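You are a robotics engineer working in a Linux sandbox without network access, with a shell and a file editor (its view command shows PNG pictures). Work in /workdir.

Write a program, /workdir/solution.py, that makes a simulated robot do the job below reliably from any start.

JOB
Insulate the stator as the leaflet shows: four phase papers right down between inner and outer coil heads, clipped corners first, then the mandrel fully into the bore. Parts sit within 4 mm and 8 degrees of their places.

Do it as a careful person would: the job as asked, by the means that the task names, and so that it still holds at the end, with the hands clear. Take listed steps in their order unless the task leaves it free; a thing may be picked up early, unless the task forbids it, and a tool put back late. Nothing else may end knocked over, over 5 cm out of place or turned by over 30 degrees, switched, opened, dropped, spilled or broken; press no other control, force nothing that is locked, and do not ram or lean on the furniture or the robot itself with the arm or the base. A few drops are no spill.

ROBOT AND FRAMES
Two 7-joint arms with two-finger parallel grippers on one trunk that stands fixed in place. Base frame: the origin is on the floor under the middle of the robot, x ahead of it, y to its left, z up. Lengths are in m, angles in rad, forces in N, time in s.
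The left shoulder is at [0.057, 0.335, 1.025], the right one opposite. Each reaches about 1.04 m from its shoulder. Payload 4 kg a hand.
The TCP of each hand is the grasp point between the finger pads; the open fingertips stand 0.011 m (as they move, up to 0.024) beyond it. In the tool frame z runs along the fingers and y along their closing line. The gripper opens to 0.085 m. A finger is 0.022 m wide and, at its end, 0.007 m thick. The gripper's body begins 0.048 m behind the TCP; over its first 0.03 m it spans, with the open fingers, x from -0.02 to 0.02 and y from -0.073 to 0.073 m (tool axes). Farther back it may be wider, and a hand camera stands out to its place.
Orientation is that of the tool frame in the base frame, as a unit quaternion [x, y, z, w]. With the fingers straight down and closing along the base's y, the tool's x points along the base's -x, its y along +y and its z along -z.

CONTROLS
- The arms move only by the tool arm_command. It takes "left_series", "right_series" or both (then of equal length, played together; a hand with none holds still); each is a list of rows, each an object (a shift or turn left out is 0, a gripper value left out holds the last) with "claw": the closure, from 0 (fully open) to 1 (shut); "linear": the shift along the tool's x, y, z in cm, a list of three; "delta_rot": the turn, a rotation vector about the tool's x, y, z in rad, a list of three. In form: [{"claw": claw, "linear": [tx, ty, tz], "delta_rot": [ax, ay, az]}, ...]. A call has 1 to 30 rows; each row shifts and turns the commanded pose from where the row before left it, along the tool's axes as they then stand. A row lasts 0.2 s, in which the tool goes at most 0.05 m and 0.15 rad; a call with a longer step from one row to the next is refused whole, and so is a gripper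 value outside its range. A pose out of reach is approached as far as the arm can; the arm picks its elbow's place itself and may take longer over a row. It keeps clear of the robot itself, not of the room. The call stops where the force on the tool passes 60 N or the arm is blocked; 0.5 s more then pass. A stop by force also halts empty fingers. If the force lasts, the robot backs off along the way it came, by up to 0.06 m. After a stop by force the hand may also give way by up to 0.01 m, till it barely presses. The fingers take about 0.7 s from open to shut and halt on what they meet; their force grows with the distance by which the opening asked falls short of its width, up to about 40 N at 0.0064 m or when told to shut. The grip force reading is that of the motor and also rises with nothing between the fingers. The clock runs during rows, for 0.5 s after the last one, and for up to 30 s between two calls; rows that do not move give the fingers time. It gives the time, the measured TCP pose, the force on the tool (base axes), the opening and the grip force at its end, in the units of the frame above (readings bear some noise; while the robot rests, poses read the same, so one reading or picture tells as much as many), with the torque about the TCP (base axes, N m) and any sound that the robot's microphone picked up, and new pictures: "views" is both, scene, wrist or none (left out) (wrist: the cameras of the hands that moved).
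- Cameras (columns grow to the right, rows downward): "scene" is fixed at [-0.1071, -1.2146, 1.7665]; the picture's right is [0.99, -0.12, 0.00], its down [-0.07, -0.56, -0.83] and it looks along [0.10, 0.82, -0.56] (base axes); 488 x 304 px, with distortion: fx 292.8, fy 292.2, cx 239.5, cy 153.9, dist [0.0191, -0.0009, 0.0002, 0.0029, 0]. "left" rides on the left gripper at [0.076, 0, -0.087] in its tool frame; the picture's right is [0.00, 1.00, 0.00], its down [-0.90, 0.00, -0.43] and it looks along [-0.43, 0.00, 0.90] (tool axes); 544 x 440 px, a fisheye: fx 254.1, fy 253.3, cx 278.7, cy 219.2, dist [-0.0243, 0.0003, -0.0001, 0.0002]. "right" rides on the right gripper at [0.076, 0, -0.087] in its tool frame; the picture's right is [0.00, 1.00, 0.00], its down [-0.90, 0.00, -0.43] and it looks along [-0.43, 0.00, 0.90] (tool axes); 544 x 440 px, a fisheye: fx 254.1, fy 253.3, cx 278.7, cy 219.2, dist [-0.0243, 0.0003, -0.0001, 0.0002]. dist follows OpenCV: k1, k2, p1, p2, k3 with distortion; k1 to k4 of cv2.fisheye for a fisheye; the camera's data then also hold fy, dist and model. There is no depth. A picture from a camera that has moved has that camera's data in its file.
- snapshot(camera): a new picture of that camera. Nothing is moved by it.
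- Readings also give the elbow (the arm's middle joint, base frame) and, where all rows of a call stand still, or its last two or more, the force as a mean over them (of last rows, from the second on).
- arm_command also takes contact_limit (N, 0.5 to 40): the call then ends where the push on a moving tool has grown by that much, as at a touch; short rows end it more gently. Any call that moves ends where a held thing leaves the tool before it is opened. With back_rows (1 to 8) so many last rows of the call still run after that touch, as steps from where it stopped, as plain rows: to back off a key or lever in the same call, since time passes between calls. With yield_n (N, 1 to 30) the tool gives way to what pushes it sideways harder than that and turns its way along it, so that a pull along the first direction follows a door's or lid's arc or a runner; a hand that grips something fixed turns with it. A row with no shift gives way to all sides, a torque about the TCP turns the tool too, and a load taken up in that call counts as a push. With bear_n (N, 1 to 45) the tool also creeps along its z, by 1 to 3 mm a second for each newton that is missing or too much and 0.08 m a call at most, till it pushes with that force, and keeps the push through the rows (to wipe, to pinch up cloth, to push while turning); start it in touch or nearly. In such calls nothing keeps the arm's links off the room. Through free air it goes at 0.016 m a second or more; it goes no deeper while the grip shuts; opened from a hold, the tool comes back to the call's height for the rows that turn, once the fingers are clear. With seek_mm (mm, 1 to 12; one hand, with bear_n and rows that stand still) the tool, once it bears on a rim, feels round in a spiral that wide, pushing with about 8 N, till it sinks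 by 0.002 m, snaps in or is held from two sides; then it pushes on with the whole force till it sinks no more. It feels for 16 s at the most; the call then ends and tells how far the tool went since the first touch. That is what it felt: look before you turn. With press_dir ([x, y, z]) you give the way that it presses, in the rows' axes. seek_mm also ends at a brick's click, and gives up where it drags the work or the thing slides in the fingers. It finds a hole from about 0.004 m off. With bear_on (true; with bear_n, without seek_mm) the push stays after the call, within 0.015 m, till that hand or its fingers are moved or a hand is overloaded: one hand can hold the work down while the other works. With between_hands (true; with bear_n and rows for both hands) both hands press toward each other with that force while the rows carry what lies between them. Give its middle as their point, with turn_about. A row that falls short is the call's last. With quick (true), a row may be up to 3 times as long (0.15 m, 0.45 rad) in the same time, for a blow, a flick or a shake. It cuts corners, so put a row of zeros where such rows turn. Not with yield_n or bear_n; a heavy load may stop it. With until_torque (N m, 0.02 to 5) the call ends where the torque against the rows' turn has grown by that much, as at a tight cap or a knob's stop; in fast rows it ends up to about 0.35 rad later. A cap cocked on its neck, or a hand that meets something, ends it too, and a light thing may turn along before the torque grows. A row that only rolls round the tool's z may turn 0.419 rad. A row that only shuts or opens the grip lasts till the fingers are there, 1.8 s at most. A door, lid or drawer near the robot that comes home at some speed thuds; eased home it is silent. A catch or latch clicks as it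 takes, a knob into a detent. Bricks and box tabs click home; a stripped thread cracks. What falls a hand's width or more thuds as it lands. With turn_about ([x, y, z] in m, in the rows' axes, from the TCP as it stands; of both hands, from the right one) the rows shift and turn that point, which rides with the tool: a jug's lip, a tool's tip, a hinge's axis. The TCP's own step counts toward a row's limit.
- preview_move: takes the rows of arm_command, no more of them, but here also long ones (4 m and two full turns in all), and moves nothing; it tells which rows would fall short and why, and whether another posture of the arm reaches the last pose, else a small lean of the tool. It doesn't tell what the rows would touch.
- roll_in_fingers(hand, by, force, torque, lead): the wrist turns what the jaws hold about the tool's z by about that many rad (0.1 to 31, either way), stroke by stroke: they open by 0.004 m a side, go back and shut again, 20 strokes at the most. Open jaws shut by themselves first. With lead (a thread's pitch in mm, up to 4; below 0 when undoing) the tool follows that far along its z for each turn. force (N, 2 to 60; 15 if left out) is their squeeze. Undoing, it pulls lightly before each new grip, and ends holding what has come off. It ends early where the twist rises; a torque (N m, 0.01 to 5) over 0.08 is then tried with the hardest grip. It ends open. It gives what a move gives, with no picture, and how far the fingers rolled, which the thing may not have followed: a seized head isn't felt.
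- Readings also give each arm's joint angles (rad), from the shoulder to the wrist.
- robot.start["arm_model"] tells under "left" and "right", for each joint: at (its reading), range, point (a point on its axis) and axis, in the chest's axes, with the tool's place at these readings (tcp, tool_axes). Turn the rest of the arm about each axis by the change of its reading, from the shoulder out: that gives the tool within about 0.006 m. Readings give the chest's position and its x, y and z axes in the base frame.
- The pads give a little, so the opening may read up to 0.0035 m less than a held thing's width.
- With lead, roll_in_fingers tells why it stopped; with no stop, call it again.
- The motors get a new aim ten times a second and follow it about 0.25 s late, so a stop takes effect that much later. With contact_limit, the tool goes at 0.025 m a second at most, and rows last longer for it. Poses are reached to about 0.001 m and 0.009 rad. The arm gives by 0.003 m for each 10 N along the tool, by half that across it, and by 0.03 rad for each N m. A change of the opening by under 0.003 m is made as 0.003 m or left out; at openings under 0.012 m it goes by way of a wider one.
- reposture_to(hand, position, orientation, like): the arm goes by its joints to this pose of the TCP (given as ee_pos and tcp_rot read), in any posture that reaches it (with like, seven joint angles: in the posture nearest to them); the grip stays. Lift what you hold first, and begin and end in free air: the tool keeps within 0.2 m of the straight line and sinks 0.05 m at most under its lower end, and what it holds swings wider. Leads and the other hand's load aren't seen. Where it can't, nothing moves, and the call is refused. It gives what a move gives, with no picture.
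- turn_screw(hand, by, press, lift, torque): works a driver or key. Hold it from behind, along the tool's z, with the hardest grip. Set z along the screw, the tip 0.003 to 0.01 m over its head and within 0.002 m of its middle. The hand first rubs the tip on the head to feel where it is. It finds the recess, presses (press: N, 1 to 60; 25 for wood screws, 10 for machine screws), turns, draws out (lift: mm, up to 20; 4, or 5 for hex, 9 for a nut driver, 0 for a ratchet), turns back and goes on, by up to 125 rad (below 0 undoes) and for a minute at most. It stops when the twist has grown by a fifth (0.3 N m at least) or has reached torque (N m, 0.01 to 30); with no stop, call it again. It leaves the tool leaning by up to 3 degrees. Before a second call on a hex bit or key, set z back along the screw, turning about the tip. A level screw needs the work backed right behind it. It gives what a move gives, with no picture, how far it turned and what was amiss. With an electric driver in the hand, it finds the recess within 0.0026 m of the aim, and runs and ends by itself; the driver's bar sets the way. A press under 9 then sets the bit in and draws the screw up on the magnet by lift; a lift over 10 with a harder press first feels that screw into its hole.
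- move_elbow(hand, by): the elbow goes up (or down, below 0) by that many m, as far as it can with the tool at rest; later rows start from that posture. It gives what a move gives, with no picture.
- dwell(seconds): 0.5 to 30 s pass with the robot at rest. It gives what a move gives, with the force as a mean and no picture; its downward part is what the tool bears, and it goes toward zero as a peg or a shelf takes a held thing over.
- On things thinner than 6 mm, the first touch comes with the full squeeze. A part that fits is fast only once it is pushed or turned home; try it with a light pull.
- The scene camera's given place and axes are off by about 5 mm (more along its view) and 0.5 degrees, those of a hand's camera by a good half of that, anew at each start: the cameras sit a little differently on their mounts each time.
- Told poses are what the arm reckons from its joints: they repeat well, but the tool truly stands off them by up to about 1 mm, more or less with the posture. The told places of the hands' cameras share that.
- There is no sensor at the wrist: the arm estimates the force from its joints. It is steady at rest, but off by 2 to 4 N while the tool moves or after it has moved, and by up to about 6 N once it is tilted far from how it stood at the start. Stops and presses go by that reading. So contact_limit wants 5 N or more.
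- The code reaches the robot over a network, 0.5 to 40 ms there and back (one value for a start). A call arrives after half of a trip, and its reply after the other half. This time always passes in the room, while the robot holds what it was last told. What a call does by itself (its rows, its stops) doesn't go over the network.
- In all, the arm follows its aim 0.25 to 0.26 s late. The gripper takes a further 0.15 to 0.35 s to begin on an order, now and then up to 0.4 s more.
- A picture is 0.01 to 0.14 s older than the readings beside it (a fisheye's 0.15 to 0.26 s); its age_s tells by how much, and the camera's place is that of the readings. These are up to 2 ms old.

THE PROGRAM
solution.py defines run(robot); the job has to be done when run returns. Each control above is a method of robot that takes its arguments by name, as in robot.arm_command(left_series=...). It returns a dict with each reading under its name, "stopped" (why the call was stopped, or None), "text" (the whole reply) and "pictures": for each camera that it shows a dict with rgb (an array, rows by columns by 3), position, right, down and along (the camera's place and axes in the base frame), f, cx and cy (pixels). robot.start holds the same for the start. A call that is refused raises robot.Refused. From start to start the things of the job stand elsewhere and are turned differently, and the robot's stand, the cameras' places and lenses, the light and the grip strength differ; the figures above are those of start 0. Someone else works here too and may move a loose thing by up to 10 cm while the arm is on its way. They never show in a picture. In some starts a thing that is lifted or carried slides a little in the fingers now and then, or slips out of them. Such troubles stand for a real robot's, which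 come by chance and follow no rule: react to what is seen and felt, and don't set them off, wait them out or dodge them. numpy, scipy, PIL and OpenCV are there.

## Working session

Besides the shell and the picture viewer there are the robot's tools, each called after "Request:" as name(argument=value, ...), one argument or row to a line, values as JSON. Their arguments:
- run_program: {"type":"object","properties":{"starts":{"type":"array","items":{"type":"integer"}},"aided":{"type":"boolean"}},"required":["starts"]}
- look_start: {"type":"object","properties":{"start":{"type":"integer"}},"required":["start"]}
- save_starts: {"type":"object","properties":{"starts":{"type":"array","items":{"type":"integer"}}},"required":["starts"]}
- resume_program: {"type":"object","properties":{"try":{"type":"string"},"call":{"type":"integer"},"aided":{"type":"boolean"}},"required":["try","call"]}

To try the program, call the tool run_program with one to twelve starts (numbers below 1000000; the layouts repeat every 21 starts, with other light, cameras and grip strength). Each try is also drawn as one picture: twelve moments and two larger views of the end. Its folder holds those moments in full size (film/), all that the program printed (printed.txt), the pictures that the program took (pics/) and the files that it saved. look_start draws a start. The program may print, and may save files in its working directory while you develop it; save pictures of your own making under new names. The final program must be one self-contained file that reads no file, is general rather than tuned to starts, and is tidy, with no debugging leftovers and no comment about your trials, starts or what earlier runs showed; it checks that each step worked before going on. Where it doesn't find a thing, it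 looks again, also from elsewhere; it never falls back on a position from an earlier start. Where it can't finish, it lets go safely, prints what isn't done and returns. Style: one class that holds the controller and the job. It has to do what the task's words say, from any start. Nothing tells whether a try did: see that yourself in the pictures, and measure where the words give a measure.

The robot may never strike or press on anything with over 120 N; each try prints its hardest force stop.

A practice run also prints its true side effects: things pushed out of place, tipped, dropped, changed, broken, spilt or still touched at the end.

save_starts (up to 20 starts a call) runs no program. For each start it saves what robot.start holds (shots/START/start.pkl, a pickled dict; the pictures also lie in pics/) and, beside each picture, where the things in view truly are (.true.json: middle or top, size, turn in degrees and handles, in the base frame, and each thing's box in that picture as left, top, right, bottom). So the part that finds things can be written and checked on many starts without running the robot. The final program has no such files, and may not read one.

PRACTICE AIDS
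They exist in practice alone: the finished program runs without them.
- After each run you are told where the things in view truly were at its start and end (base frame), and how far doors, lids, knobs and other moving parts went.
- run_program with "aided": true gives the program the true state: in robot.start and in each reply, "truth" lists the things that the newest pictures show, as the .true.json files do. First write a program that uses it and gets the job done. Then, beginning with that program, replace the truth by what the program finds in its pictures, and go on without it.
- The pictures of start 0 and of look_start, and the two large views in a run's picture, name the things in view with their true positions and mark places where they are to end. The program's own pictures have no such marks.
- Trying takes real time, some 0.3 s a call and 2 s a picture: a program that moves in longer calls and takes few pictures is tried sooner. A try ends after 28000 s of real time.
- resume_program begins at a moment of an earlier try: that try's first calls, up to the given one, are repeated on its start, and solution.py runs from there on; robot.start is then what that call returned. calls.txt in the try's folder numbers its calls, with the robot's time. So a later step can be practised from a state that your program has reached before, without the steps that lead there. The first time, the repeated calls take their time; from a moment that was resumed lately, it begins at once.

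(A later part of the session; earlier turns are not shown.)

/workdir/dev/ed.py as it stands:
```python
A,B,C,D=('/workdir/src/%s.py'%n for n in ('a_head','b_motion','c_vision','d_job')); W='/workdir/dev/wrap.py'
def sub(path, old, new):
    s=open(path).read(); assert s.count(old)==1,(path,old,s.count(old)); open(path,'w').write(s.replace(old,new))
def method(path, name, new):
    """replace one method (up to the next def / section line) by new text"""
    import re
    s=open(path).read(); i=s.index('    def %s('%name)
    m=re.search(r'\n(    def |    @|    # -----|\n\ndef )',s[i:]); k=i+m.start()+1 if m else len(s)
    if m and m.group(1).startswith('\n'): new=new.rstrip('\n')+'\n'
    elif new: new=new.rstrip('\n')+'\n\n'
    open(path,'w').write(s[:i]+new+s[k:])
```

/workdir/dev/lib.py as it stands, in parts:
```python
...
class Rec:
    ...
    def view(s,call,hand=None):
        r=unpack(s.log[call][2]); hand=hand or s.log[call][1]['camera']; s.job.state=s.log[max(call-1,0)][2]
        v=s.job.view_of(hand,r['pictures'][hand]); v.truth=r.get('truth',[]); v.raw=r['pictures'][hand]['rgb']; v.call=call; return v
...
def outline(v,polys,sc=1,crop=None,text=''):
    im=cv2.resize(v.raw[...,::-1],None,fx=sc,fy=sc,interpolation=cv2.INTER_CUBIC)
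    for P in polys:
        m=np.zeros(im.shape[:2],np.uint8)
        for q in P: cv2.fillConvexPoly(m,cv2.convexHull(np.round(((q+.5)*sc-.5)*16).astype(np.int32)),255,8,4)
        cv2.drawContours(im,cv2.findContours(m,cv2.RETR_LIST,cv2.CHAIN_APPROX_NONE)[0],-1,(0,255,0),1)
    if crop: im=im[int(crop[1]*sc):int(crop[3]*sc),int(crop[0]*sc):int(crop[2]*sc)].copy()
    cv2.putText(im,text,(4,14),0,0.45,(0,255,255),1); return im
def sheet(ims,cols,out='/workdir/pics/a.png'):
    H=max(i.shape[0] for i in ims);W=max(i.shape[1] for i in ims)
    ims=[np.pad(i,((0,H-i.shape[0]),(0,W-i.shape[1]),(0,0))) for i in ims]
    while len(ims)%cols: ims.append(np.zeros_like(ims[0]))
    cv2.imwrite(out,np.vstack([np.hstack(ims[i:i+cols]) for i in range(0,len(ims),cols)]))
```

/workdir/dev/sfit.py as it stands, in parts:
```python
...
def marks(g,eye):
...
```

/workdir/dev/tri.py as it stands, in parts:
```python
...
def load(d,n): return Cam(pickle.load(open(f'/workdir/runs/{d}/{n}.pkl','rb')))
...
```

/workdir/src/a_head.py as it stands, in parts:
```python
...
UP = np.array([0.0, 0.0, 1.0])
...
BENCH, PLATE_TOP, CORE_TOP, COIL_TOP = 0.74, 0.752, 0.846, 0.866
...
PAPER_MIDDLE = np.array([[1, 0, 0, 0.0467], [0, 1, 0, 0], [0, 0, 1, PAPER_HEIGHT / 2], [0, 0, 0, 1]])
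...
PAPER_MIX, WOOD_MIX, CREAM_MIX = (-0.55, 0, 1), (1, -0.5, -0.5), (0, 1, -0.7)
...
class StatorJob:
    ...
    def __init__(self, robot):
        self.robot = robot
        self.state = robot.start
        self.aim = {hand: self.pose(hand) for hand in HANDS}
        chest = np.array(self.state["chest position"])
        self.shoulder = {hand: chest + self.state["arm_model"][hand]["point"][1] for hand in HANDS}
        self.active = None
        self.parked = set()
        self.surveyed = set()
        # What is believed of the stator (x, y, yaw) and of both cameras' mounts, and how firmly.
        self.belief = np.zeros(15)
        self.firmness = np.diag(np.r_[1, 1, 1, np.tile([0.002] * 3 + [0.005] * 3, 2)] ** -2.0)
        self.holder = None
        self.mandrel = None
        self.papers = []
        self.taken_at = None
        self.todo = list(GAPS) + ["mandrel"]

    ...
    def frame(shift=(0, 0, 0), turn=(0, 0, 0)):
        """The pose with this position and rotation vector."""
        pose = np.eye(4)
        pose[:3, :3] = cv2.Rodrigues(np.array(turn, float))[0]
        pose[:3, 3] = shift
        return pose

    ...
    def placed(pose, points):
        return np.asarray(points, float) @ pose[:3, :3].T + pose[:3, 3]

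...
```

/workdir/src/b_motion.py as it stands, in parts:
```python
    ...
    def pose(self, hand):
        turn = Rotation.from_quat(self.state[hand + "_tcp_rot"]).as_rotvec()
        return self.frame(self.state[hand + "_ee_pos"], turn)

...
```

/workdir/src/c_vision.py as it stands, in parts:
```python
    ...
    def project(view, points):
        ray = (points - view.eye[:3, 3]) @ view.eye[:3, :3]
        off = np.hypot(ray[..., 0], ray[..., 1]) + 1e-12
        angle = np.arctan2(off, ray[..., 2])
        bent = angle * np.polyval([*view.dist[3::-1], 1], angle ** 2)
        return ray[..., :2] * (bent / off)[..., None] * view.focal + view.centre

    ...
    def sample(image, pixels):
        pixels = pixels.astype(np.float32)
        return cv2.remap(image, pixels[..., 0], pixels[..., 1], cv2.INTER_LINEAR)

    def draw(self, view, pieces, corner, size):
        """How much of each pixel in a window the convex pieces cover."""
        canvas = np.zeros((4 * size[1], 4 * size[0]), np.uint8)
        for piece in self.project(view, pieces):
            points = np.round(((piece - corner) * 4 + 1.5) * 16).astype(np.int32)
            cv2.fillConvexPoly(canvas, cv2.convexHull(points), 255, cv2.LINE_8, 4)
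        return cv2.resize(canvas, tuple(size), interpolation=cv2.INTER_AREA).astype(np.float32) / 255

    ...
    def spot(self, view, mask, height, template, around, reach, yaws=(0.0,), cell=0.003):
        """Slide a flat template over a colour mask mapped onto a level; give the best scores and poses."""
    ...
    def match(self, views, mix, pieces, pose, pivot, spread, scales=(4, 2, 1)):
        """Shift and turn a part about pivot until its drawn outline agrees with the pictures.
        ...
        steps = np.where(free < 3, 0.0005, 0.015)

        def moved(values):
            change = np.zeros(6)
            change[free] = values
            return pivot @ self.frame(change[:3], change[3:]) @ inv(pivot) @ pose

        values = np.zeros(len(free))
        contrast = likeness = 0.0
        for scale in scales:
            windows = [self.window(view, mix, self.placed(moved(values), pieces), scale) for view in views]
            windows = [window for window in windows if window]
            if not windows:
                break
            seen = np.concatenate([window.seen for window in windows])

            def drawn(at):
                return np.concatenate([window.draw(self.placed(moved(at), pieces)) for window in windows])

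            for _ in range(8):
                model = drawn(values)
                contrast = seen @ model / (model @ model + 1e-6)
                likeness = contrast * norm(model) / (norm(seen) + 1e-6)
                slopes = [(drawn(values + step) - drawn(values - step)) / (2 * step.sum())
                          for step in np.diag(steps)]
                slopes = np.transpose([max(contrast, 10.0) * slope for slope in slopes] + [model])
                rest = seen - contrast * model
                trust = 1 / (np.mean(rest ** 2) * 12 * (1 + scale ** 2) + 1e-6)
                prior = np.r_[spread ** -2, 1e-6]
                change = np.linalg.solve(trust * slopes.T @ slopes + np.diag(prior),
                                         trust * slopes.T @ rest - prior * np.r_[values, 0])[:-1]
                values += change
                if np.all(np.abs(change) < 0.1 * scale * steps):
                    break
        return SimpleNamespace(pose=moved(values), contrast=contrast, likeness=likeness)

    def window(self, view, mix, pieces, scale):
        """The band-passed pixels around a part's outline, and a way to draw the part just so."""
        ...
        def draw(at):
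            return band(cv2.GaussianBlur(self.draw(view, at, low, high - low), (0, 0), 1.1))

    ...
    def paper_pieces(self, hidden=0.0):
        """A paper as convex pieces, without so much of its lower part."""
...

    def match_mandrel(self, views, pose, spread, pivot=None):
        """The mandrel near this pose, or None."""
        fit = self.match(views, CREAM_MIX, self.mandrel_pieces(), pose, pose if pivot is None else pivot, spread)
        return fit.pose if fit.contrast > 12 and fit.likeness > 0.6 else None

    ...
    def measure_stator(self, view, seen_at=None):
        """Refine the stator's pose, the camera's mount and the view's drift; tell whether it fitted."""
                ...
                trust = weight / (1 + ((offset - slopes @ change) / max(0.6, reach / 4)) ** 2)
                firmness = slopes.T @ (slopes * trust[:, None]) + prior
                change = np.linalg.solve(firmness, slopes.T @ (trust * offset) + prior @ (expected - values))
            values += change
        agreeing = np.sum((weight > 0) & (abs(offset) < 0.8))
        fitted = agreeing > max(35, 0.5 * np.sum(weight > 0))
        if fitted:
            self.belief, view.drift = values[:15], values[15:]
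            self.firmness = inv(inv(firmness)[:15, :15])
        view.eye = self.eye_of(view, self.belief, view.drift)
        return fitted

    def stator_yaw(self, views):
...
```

```bash
cd /workdir && grep "stopped" runs/022_start48/log.txt | cut -c150-330 | head -3; cat > dev/t11.py <<'E'
import sys; sys.path.insert(0,'/workdir/dev')
from lib import *
ims=[]
r=Rec('022_start50'); j=r.job; j.active='left'
calls=[c for c in r.shots if r.log[c][1]['camera']=='right']; print(calls)
for c in calls[:12]:
    v=r.view(c); ctr=j.project(v,np.r_[j.belief[:2],0.885]).astype(int)
    v.raw=(v.raw*(0.6+0.4*v.clear[...,None])).astype(np.uint8)
    F=[q for (cc,h),q in r.fits if cc==c][:1]
    ims.append(outline(v,F,3,(ctr[0]-65,max(ctr[1]-55,0),ctr[0]+65,ctr[1]+55),str(c)))
sheet(ims,4)
E
python3 dev/t11.py
```

```text
 ] stopped in row 6 (left hand): the held thing left the tool; the commanded pose is now the measured one
 -2. ] stopped in row 1 (left hand): the held thing left the tool; the commanded pose is now the measured one
[30, 40, 77, 85, 101, 111, 127, 137, 145, 148, 151, 155, 163, 170]Traceback (most recent call last):
  File "/workdir/dev/t11.py", line 10, in <module>
    ims.append(outline(v,F,3,(ctr[0]-65,max(ctr[1]-55,0),ctr[0]+65,ctr[1]+55),str(c)))
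               ~~~~~~~^^^^^^^^^^^^^^^^^^^^^^^^^^^^^^^^^^^^^^^^^^^^^^^^^^^^^^^^^^^^^^^
  File "/workdir/dev/lib.py", line 24, in outline
    cv2.putText(im,text,(4,14),0,0.45,(0,255,255),1); return im
    ~~~~~~~~~~~^^^^^^^^^^^^^^^^^^^^^^^^^^^^^^^^^^^^^
cv2.error: OpenCV(4.12.0) :-1: error: (-5:Bad argument) in function 'putText'
> Overload resolution failed:
>  - Layout of the output array img is incompatible with cv::Mat
>  - Expected Ptr<cv::UMat> for argument 'img'
```

View /workdir/pics/a.png

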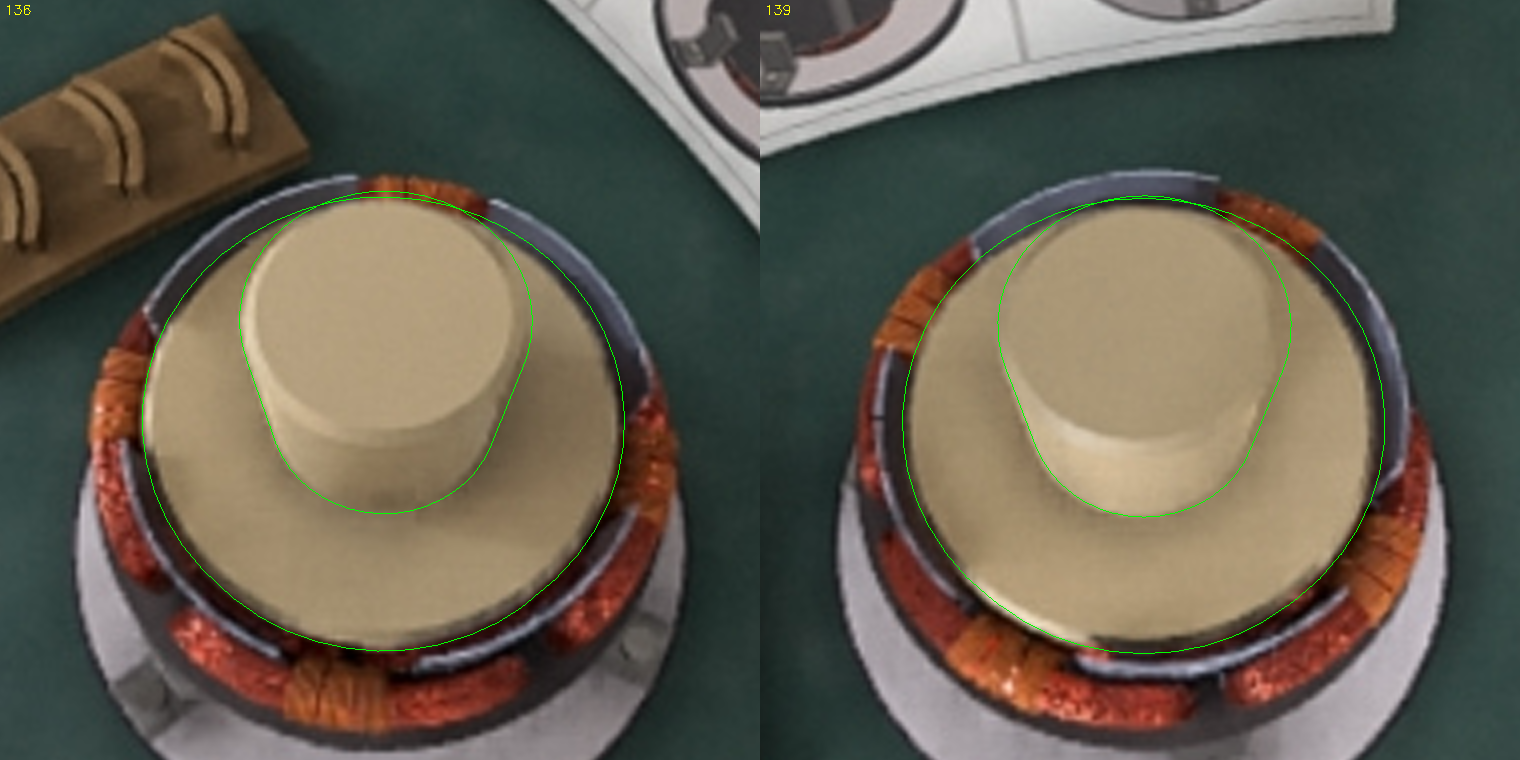

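```bash
cd /workdir && sed -i 's/calls\[:12\]/calls[:8]/' dev/t11.py && python3 dev/t11.py
```

```text
[30, 40, 77, 85, 101, 111, 127, 137, 145, 148, 151, 155, 163, 170]
```

View /workdir/pics/a.png

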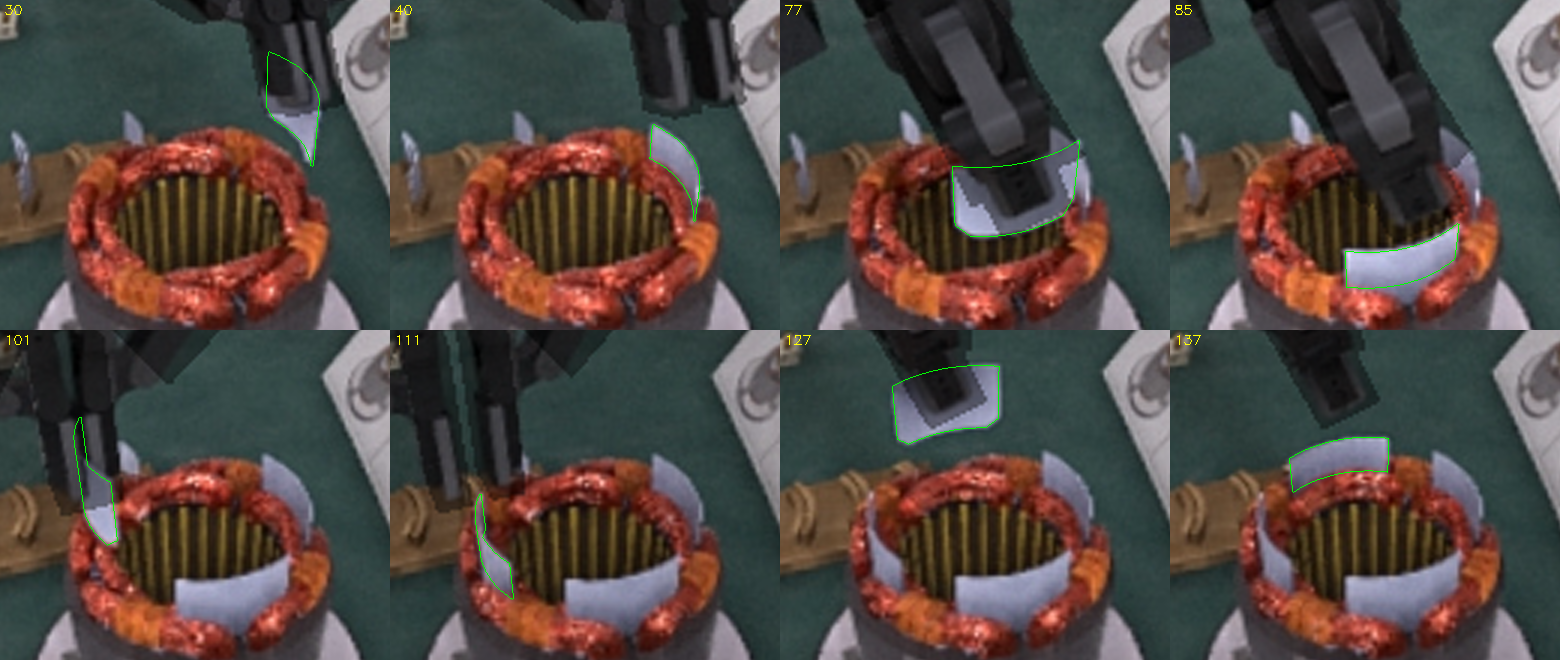

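```bash
cd /workdir && python3 - <<'E'
import sys; sys.path.insert(0,'dev')
from ed import *
sub(C,'''        contrast = likeness = 0.0
        for scale in scales:''','''        contrast = 0.0
        for scale in scales:''')
sub(C,'''            if not windows:
                break
''','''            if not windows:
                return SimpleNamespace(pose=pose, contrast=0.0, likeness=0.0)
''')
sub(C,'''                likeness = contrast * norm(model) / (norm(seen) + 1e-6)
''','')
sub(C,'''        return SimpleNamespace(pose=moved(values), contrast=contrast, likeness=likeness)
''','''        pairs = [(window.seen, window.draw(self.placed(moved(values), pieces))) for window in windows]
        likeness = np.mean([seen @ model / (norm(seen) * norm(model) + 1e-6) for seen, model in pairs])
        return SimpleNamespace(pose=moved(values), contrast=contrast, likeness=likeness)
''')
sub(C,'''    def match_mandrel(''','''    def spot_strays(self, view):
        """Places where a paper may lie: small patches that are bright, and bluer than the stator's plate."""
        def patch(u, v):
            radius = np.hypot(u, v)
            return radius < 0.013, abs(radius - 0.042) < 0.006

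        red, green, blue = (view.rgb / self.grey[view.hand]).transpose(2, 0, 1)
        paper = (blue > 1.09 * red) & (blue > green) & (blue > 0.5)
        return [place[:3, 3] + (BENCH + 0.008) * UP
                for score, place in self.spot(view, paper, BENCH + 0.008, patch, self.belief, 0.45) if score > 0.3]

    def match_stray(self, views, place):
        """The paper that lies, leans or stands near this place, or None."""
        def fitted(pose, scales):
            return self.match(views, PAPER_MIX, self.paper_pieces(), pose, self.frame((pose @ PAPER_MIDDLE)[:3, 3]),
                              (0.008, 0.008, 0.008, 0.25, 0.25, 0.25), scales)

        starts = [self.frame(place, yaw * UP) @ self.frame(turn=(0, pitch, 0)) @ inv(PAPER_MIDDLE)
                  for yaw in np.radians(np.arange(0, 360, 45)) for pitch in (np.pi / 2, 0, -np.pi / 2)]
        rough = sorted((fitted(pose, (4,)) for pose in starts), key=lambda fit: -fit.likeness)[0].pose
        twins = [rough @ PAPER_MIDDLE @ self.frame(turn=turn) @ inv(PAPER_MIDDLE) for turn in np.pi * np.eye(4, 3)]
        fit = max((fitted(pose, (3, 2, 1)) for pose in twins), key=lambda fit: fit.likeness)
        return fit.pose if fit.contrast > 20 and fit.likeness > 0.65 else None

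    def match_mandrel(''')
sub(C,'''            self.firmness = inv(inv(firmness)[:15, :15])
''','''            self.firmness = inv(inv(firmness)[:15, :15])
            plate = self.project(view, self.placed(self.stator, marks[0][2] * (0.93, 0.93, 1)))
            self.grey.setdefault(view.hand, np.median(self.sample(view.rgb, plate[None])[0], 0))
''')
sub(A,'''        self.holder = None
''','''        self.grey = {}
        self.holder = None
''')
E
cat > dev/t13.py <<'E'
import sys; sys.path.insert(0,'/workdir/dev')
from lib import *
from multiprocessing import Pool
cases=pickle.load(open('/workdir/dev/drops.pkl','rb'))
def one(k):
    d,calls,T=cases[k]; r=Rec(d if d.startswith('/') else '/workdir/'+d); j=r.job
    j.firmness=np.diag(np.r_[0.001,0.001,0.01,np.tile([0.001]*3+[0.002]*3,2)]**-2.)
    for c in r.shots:
        h=r.log[c][1]['camera']
        if h not in j.grey: j.measure_stator(r.view(c))
    vs=[r.view(c) for c in calls]; t=np.array(T[0][0]); t0=time.time()
    if vs[0].hand not in j.grey: return '%d no grey'%k,None
    P=j.spot_strays(vs[0]); near=min(P,key=lambda p:norm(p-t)) if P else None
    P2=j.spot_strays(vs[1]); near2=min(P2,key=lambda p:norm(p-t)) if P2 else None
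    s='%d T%s tilt%d | n%d off%s n%d off%s'%(k,t,T[0][2],len(P),None if near is None else round(1000*norm((near-t)[:2])),len(P2),None if near2 is None else round(1000*norm((near2-t)[:2])))
    at=near2 if near2 is not None and norm((near2-t)[:2])<0.03 else near
    if at is None or norm((at-t)[:2])>0.03: at=np.r_[t[:2],0.748]; s+=' (truth)'
    last=[]; m=j.match
    def mm(*a,**k): f=m(*a,**k); last.append(f); return f
    j.match=mm
    p=j.match_stray(vs[1:],at); f=max(last[-4:],key=lambda f:f.likeness); c=(f.pose@PAPER_MIDDLE)[:3,3]
    s+=' | err%s tilt%.0f nx%.1f c%d l%s %s %.0fs'%(((c-t)*1000).round(),np.degrees(np.arccos(f.pose[2,2])),f.pose[2,0],f.contrast,np.round([g.likeness for g in last[-4:]],2),'' if p is not None else 'NONE',time.time()-t0)
    ims=[]
    for v in vs[1:]:
        ctr=j.project(v,t).astype(int); ims.append(outline(v,[j.project(v,j.placed(f.pose,j.paper_pieces()))],1.6,(max(ctr[0]-60,0),max(ctr[1]-55,0),ctr[0]+60,ctr[1]+55),str(k)))
    return s,ims
cv2.setNumThreads(1)
with Pool(8) as p: R=p.map(one,range(len(cases)))
for s,_ in R: print(s)
sheet(sum((i for _,i in R if i),[]),8)
E
nproc; OMP_NUM_THREADS=1 python3 dev/t13.py
```

```text
2
0 T[0.663 0.109 0.75 ] tilt90 | n2 off10 n3 off7 | err[0. 1. 1.] tilt90 nx1.0 c61 l[0.81 0.72 0.8  0.93]  21s
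1 T[0.606 0.064 0.752] tilt62 | n3 off2 n3 off5 | err[1. 2. 1.] tilt60 nx-0.9 c74 l[0.95 0.67 0.64 0.71]  22s
2 T[0.565 0.19  0.77 ] tilt0 | n3 off130 n3 off126 (truth) | err[0. 1. 6.] tilt178 nx0.0 c86 l[0.96 0.47 0.46 0.96]  20s
3 T[0.589 0.125 0.751] tilt112 | n3 off12 n3 off13 | err[0. 1. 2.] tilt113 nx-0.9 c82 l[0.82 0.52 0.67 0.97]  22s
4 T[0.784 0.238 0.744] tilt90 | n1 off9 n2 off9 | err[-2.  1. -0.] tilt89 nx-1.0 c60 l[0.77 0.69 0.78 0.92]  23s
5 T[0.83  0.161 0.744] tilt90 | n1 off6 n2 off6 | err[ 1. -0.  1.] tilt90 nx-1.0 c74 l[0.83 0.74 0.77 0.97]  21s
6 T[0.651 0.266 0.77 ] tilt0 | n2 off164 n3 off55 (truth) | err[ 1. -1.  3.] tilt1 nx0.0 c107 l[0.98 0.48 0.44 0.98]  20s
7 T[0.7   0.147 0.744] tilt90 | n3 off9 n3 off9 | err[ 0. -1.  1.] tilt89 nx-1.0 c85 l[0.82 0.86 0.86 0.96]  24s
8 T[0.643 0.208 0.75 ] tilt90 | n3 off7 n3 off8 | err[ 0. -0.  1.] tilt90 nx1.0 c77 l[0.82 0.71 0.8  0.94]  23s
9 T[ 0.714 -0.362  0.768] tilt90 | n3 off9 n2 off9 | err[-1.  1. -2.] tilt91 nx-1.0 c79 l[0.77 0.7  0.75 0.89]  22s
10 T[ 0.726 -0.437  0.768] tilt90 | n3 off12 n2 off12 | err[-1.  1. -1.] tilt87 nx-1.0 c89 l[0.83 0.81 0.88 0.94]  22s
11 T[ 0.709 -0.462  0.764] tilt91 | n3 off16 n2 off13 | err[-0.  1. -0.] tilt91 nx1.0 c85 l[0.85 0.77 0.85 0.95]  22s
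12 T[ 0.668 -0.404  0.756] tilt40 | n3 off11 n3 off14 | err[ 0.  2. 18.] tilt139 nx0.6 c38 l[0.52 0.37 0.36 0.61] NONE 23s
13 T[0.751 0.215 0.744] tilt90 | n1 off6 n3 off7 | err[-0. -1.  1.] tilt90 nx-1.0 c61 l[0.83 0.77 0.84 0.99]  21s
14 T[0.613 0.161 0.744] tilt90 | n2 off5 n2 off3 | err[ 1. -0.  1.] tilt89 nx-1.0 c70 l[0.79 0.66 0.76 0.95]  23s
15 T[0.62  0.195 0.746] tilt90 | n2 off17 n2 off17 | err[  1. -13.  -2.] tilt175 nx0.1 c19 l[0.47 0.19 0.24 0.43] NONE 23s
16 T[0.641 0.218 0.761] tilt130 | n3 off8 n3 off8 | err[ 1. -0.  1.] tilt131 nx-0.7 c67 l[0.77 0.4  0.5  0.91]  21s
17 T[0.731 0.218 0.782] tilt0 | n1 off13 n0 offNone | err[-1. -0.  2.] tilt2 nx-0.0 c69 l[0.94 0.47 0.47 0.96]  19s
18 T[ 0.664 -0.077  0.756] tilt90 | n3 off285 n1 off340 (truth) | err[-16.   2. -11.] tilt22 nx0.1 c9 l[0.35 0.24 0.19 0.35] NONE 20s
19 T[0.628 0.038 0.749] tilt75 | n2 off5 n1 off8 | err[-1.  0.  0.] tilt75 nx-0.9 c64 l[0.79 0.72 0.68 0.94]  22s
20 T[ 0.577 -0.047  0.746] tilt90 | n3 off7 n2 off5 | err[0. 0. 0.] tilt90 nx-1.0 c63 l[0.83 0.81 0.87 0.96]  20s
21 T[0.634 0.08  0.752] tilt120 | n2 off8 n2 off4 | err[-0. -0.  0.] tilt120 nx-0.9 c52 l[0.79 0.5  0.56 0.92]  20s
22 T[0.518 0.024 0.767] tilt90 | n3 off4 n3 off3 | err[0. 0. 1.] tilt92 nx1.0 c95 l[0.85 0.71 0.88 0.97]  19s
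23 T[0.604 0.007 0.752] tilt108 | n3 off67 n3 off64 (truth) | err[-1.  0. -1.] tilt108 nx-0.9 c64 l[0.81 0.66 0.82 0.96]  18s
```

View /workdir/pics/a.png

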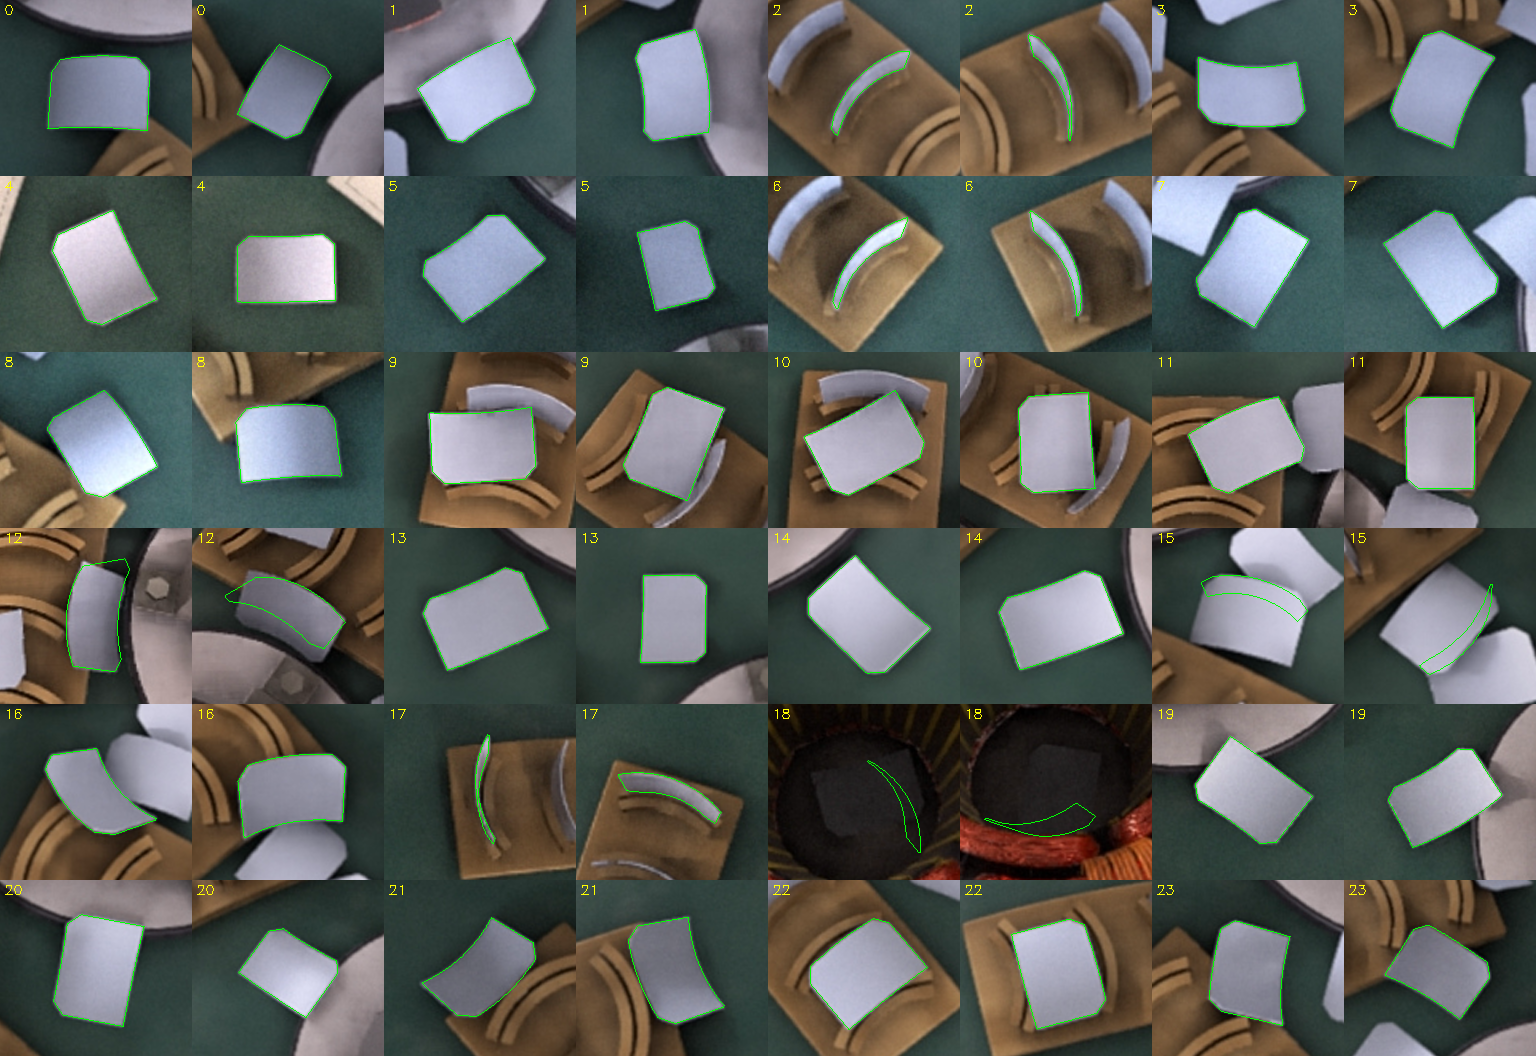

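```bash
cd /workdir && cat src/a_head.py src/b_motion.py
```

```text
"""Insulate a stator: four phase papers between the coil heads, then the mandrel into the bore.

Poses are 4 x 4 matrices in the base frame. A paper's frame lies at its centre of curvature, level
with its lower edge, with x through its middle. The mandrel's frame lies in the middle of its foot.
The stator's frame lies on the floor under its axis, with x through the gap opposite a clamp.
"""
import contextlib
import itertools
from types import SimpleNamespace

import cv2
import numpy as np
from numpy.linalg import inv, norm
from scipy.ndimage import gaussian_filter1d
from scipy.spatial.transform import Rotation

HANDS = ("left", "right")
OTHER = {"left": "right", "right": "left"}
UP = np.array([0.0, 0.0, 1.0])

# The arm and the hand.
UPPER_ARM, FOREARM, WRIST_TO_TCP = 0.421, 0.314, 0.3095
REACH = 0.722
EASY_JOINTS = [0.0, 0.0, 0.0, 1.6, 0.0, 1.5, 0.0]
FINGER_WIDTH, FINGER_TIP = 0.022, 0.0236
CAMERA = np.array([0.076, 0.0, -0.087])
HAND_BALLS = np.array([[0, 0, 0.005, 0.02], [0, 0.025, -0.045, 0.03], [0, -0.025, -0.045, 0.03],
                       [0, 0, -0.09, 0.048], [0, 0, -0.14, 0.05], [0, 0, -0.2, 0.05],
                       [0.085, 0, -0.1, 0.025], [-0.055, 0, -0.105, 0.028]])

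# The parts: heights above the floor, radii and sizes.
BENCH, PLATE_TOP, CORE_TOP, COIL_TOP = 0.74, 0.752, 0.846, 0.866
PLATE_RADIUS, CORE_RADIUS, BORE_RADIUS = 0.097, 0.066, 0.040
PAPER_RADIUS, PAPER_HEIGHT, PAPER_SPAN, PAPER_CLIP = 0.05, 0.036, np.radians(30), 0.006
PAPER_MIDDLE = np.array([[1, 0, 0, 0.0467], [0, 1, 0, 0], [0, 0, 1, PAPER_HEIGHT / 2], [0, 0, 0, 1]])
HOLDER_TOP, RIB_TOP, HOLDER_HALF = 0.752, 0.764, (0.082, 0.04)
HOLDER_SLOTS = -0.1055 + 0.04 * np.arange(4)
MANDREL_STEPS = ((0.039, 0.0, 0.05), (0.046, 0.05, 0.063), (0.0215, 0.063, 0.107))
MANDREL_SEAT = COIL_TOP - 0.05
GRIP_DEPTH = 0.021
GAPS = {"far": 0.0, "right": -np.pi / 2, "near": np.pi, "left": np.pi / 2}

# Mixes of red, green and blue in which a part stands out from what lies behind it.
PAPER_MIX, WOOD_MIX, CREAM_MIX = (-0.55, 0, 1), (1, -0.5, -0.5), (0, 1, -0.7)
GREY_MIX, COPPER_MIX, YELLOW_MIX = (1 / 3, 1 / 3, 1 / 3), (1, -1, 0), (0, 1, -1)


class StatorJob:
    """The controller of both arms and the job itself."""

    def __init__(self, robot):
        self.robot = robot
        self.state = robot.start
        self.aim = {hand: self.pose(hand) for hand in HANDS}
        chest = np.array(self.state["chest position"])
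        self.shoulder = {hand: chest + self.state["arm_model"][hand]["point"][1] for hand in HANDS}
        self.active = None
        self.parked = set()
        self.surveyed = set()
        # What is believed of the stator (x, y, yaw) and of both cameras' mounts, and how firmly.
        self.belief = np.zeros(15)
        self.firmness = np.diag(np.r_[1, 1, 1, np.tile([0.002] * 3 + [0.005] * 3, 2)] ** -2.0)
        self.grey = {}
        self.holder = None
        self.mandrel = None
        self.papers = []
        self.taken_at = None
        self.todo = list(GAPS) + ["mandrel"]

    # ---------------------------------------------------------------- geometry

    @staticmethod
    def frame(shift=(0, 0, 0), turn=(0, 0, 0)):
        """The pose with this position and rotation vector."""
        pose = np.eye(4)
        pose[:3, :3] = cv2.Rodrigues(np.array(turn, float))[0]
        pose[:3, 3] = shift
        return pose

    @classmethod
    def upright(cls, x, y, z, yaw=0.0):
        return cls.frame((x, y, z), (0, 0, yaw))

    @classmethod
    def raised(cls, pose, height):
        return cls.frame(height * UP) @ pose

    @classmethod
    def fingers_down(cls, heading, lean=0.0):
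        """Tool axes with the camera looking toward heading and the wrist leaning that way."""
        return cls.frame(turn=heading * UP) @ cls.frame(turn=(0, np.pi + lean, 0))

    @staticmethod
    def placed(pose, points):
        return np.asarray(points, float) @ pose[:3, :3].T + pose[:3, 3]

    @staticmethod
    def polar(radius, angle, z):
        return np.stack(np.broadcast_arrays(radius * np.cos(angle), radius * np.sin(angle), z), -1)

    @staticmethod
    def turn_of(pose):
        return Rotation.from_matrix(pose[:3, :3]).as_rotvec()

    @classmethod
    def apart(cls, first, second):
        """The distance and the angle between two poses."""
        step = inv(first) @ second
        return norm(step[:3, 3]), norm(cls.turn_of(step))

    @classmethod
    def between(cls, first, second, share):
        step = inv(first) @ second
        return first @ cls.frame(share * step[:3, 3], share * cls.turn_of(step))

    @property
    def stator(self):
        return self.upright(*self.belief[:2], 0, self.belief[2])

    @property
    def bore(self):
        """The pose in which the mandrel is to end."""
        return self.upright(*self.belief[:2], MANDREL_SEAT)

    def seat(self, gap):
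        """The pose in which a paper is to end."""
        return self.stator @ self.upright(0, 0, CORE_TOP, GAPS[gap])

    # ---------------------------------------------------------------- moving the arms

    def pose(self, hand):
        turn = Rotation.from_quat(self.state[hand + "_tcp_rot"]).as_rotvec()
        return self.frame(self.state[hand + "_ee_pos"], turn)

    def posture(self, hand, tool):
        """The wrist's distance from the shoulder, its bend and its roll, with the elbow up."""
        wrist = tool[:3, 3] - WRIST_TO_TCP * tool[:3, 2] - self.shoulder[hand]
        distance = norm(wrist)
        out = wrist / distance
        up = UP - out * out[2]
        cosine = min((UPPER_ARM ** 2 + distance ** 2 - FOREARM ** 2) / (2 * UPPER_ARM * distance), 1)
        forearm = (wrist - UPPER_ARM * (cosine * out + np.sqrt(1 - cosine ** 2) * up / norm(up))) @ tool[:3, :3]
        return distance, np.arccos(forearm[2] / norm(forearm)), np.arctan2(forearm[1], forearm[0])

    def strain(self, hand, tool, rise=0.0):
        """How awkward the pose is for the arm, also so much higher; huge where it is out of reach."""
        cost = 0.0
        for height in {0.0, rise}:
            distance, bend, roll = self.posture(hand, self.raised(tool, height))
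            over = np.maximum([(distance - 0.66) / 0.04, (0.42 - distance) / 0.07, (0.65 - bend) / 0.2,
                               (bend - 1.7) / 0.15, (abs(roll) - 2.2) / 0.35], 0)
            beyond = distance > REACH or bend > 1.95 or abs(roll) > 2.85
            cost = max(cost, over @ over + 100 * beyond)
        return cost

    def crowding(self, tool, margin=0.0, mandrel_too=True):
        """How near the hand comes to the stator and the mandrel; huge where it would be within the margin."""
        posts = [(self.stator, CORE_RADIUS + 0.002, CORE_TOP + PAPER_HEIGHT), (self.stator, PLATE_RADIUS, 0.79)]
        if mandrel_too and self.mandrel is not None:
            middle = self.mandrel @ self.frame(0.05 * UP)
            posts.append((middle, MANDREL_STEPS[1][0], middle[2, 3] + 0.057))
        balls = self.placed(tool, HAND_BALLS[:, :3])
        room = min(np.min(np.hypot(np.maximum(norm(balls[:, :2] - post[:2, 3], axis=1) - radius, 0),
                                   np.maximum(balls[:, 2] - top, 0)) - HAND_BALLS[:, 3])
                   for post, radius, top in posts) - margin
        return (max(0.03 - room, 0) / 0.012) ** 2 + 100 * (room < 0.005)

    def fingertip_height(self, tool):
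        return self.placed(tool, [(side * FINGER_WIDTH / 2, 0, FINGER_TIP) for side in (1, -1)])[:, 2].min()

    def clear_of(self, height, tool):
        """The pose, raised as far as the shut fingertips need to stay above this height."""
        return self.raised(tool, max(height + 0.002 - self.fingertip_height(tool), 0))

    def homeward(self, hand, point):
        """The heading from a point toward the hand's shoulder."""
        return np.arctan2(self.shoulder[hand][1] - point[1], self.shoulder[hand][0] - point[0])

    def within_reach(self, hand, tool):
        """The pose, drawn level toward the shoulder as far as the arm needs."""
        wrist = tool[:3, 3] - WRIST_TO_TCP * tool[:3, 2] - self.shoulder[hand]
        excess = max(1 - np.sqrt(REACH ** 2 - wrist[2] ** 2) / norm(wrist[:2]), 0)
        return self.frame(-excess * wrist * (1, 1, 0)) @ tool

    def line(self, start, goal, pace):
        distance, angle = self.apart(start, goal)
        count = int(max(distance / pace, angle / min(0.12, 10 * pace))) + 1
        return [self.between(start, goal, (row + 1) / count) for row in range(count)]

    def sweep(self, hand, start, goal, pace):
        """Poses from start to goal that turn the wrist the way that keeps it off its roll limit."""
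        def parts(tool):
            axis = np.cross(-UP, tool[:3, 2])
            swing = axis / (norm(axis) + 1e-12) * np.arctan2(norm(axis), -tool[2, 2])
            level = self.frame(turn=-swing) @ tool
            return np.r_[tool[:3, 3], swing, np.arctan2(-level[1, 0], -level[0, 0])]

        def nearest(angle, wanted):
            return angle + 2 * np.pi * np.round((wanted - angle) / (2 * np.pi))

        joint = self.state[hand + "_joint angles"][6] * (1 if hand == "right" else -1)
        roll = self.posture(hand, goal)[2] - nearest(self.posture(hand, start)[2], joint)
        first = parts(start)
        change = parts(goal) - first
        change[6] = nearest(change[6], roll)
        count = int(max(norm(change[:3]) / pace, norm(change[3:]) / 0.11)) + 1
        path = [start]
        for at in first + np.outer(np.arange(1, count + 1) / count, change):
            tool = self.within_reach(hand, self.frame(at[:3], at[3:6]) @ self.fingers_down(at[6]))
            path += self.line(path[-1], tool, 0.048)
        return path[1:]

    def play(self, hand, path, **options):
        """Run the tool through the poses; tell whether it got to the last one."""
        steps = [inv(before) @ after for before, after in zip([self.aim[hand]] + path, path)]
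        rows = [{"linear": (100 * step[:3, 3]).tolist(), "delta_rot": self.turn_of(step).tolist()}
                for step in steps]
        for first in range(0, len(rows), 30):
            self.state = self.robot.arm_command(**{hand + "_series": rows[first:first + 30]}, **options)
            if self.state["stopped"]:
                break
        here = self.pose(hand)
        distance, angle = self.apart(here, path[-1])
        arrived = not self.state["stopped"] and distance < 0.006 and angle < 0.04
        self.aim[hand] = self.between(path[-1], here, 0.4) if arrived else here
        return arrived

    def move(self, hand, goal, pace=0.02, **options):
        return self.play(hand, self.line(self.aim[hand], goal, pace), **options)

    def settle(self, hand, goal):
        """A short move that is repeated until the tool stands close to its goal."""
        for _ in range(3):
            arrived = self.move(hand, goal, 0.005)
            distance, angle = self.apart(self.pose(hand), goal)
            if not arrived or distance + 0.05 * angle < 0.001:
                break
        return arrived

    def fly(self, hand, goal, level=0.96, pace=0.04):
        """Go up to the level, across at or above it, and down to the goal."""
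        start = self.aim[hand]
        up, over = (self.within_reach(hand, self.raised(tool, max(level - tool[2, 3], 0))) for tool in (start, goal))
        path = self.line(start, up, pace) + [up] + self.sweep(hand, up, over, pace) + [over]
        return self.play(hand, path + self.line(over, goal, 0.03))

    def open_to(self, hand, width):
        row = {"claw": float(np.clip(1 - width / 0.085, 0, 1))}
        self.state = self.robot.arm_command(**{hand + "_series": [row, row]})

    def lift(self, hand, height, pace=0.01):
        self.move(hand, self.within_reach(hand, self.raised(self.aim[hand], height)), pace)

    def let_go(self, hand, width):
        self.open_to(hand, width)
        self.lift(hand, 0.04)

    def holds(self, hand, least, most):
        return least < self.state[hand + "_width"] < most and self.state[hand + "_grasp_force"] > 10

    def park(self, hand):
        """Take the hand up and out to its own side, with the elbow up and no joint near its limit."""
        place = self.shoulder[hand] + (0.33, 0.12 * np.sign(self.shoulder[hand][1]), 0.1)
        tool = self.frame(place) @ self.fingers_down(self.homeward(hand, place))
        self.fly(hand, tool, level=0.99)
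        self.parked.add(hand)
        if np.max(np.abs(np.subtract(self.state[hand + "_joint angles"], EASY_JOINTS))) > 1:
            with contextlib.suppress(self.robot.Refused):
                self.state = self.robot.reposture_to(hand=hand, position=place.tolist(), like=EASY_JOINTS,
                                                     orientation=Rotation.from_matrix(tool[:3, :3]).as_quat().tolist())
            self.aim[hand] = self.pose(hand)

    def use(self, hand):
        """Make room for this hand."""
        if OTHER[hand] not in self.parked:
            self.park(OTHER[hand])
        self.parked.discard(hand)
        self.active = hand

    def vantage(self, hand, target, distance, turn, slant):
        """A pose for a picture of the target, so slanted and turned so far from the hand's easiest heading."""
        choices = []
        for lean, share, back in itertools.product(np.radians(np.arange(0, 61, 5)), (1, 0.75, 0.5, 0), (0, 0.05, 0.1)):
            tool = self.fingers_down(self.homeward(hand, target) + share * turn, lean)
            tool[:3, 3] = target - self.placed(tool, CAMERA + (distance + back) * np.array([-0.13, 0, 0.99]))
            cost = ((lean - slant) / 0.3) ** 2 + 3 * (1 - share) + 40 * back + self.strain(hand, tool)
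            tool = self.within_reach(hand, tool)
            choices.append((cost + self.crowding(tool, 0.03), tool))
        return min(choices, key=lambda choice: choice[0])[1]

    def look_at(self, hand, target, distance, turn=0.0, slant=0.35):
        self.use(hand)
        self.fly(hand, self.vantage(hand, target, distance, turn, slant), level=0.94)
        return self.look(hand)

    def watch(self, hand):
        """Bring the idle hand's camera to look at the stator from its own side."""
        self.parked.discard(hand)
        turn = 0.7 if hand == "right" else -0.7
        self.fly(hand, self.vantage(hand, np.r_[self.belief[:2], COIL_TOP], 0.36, turn, 1.0))
```

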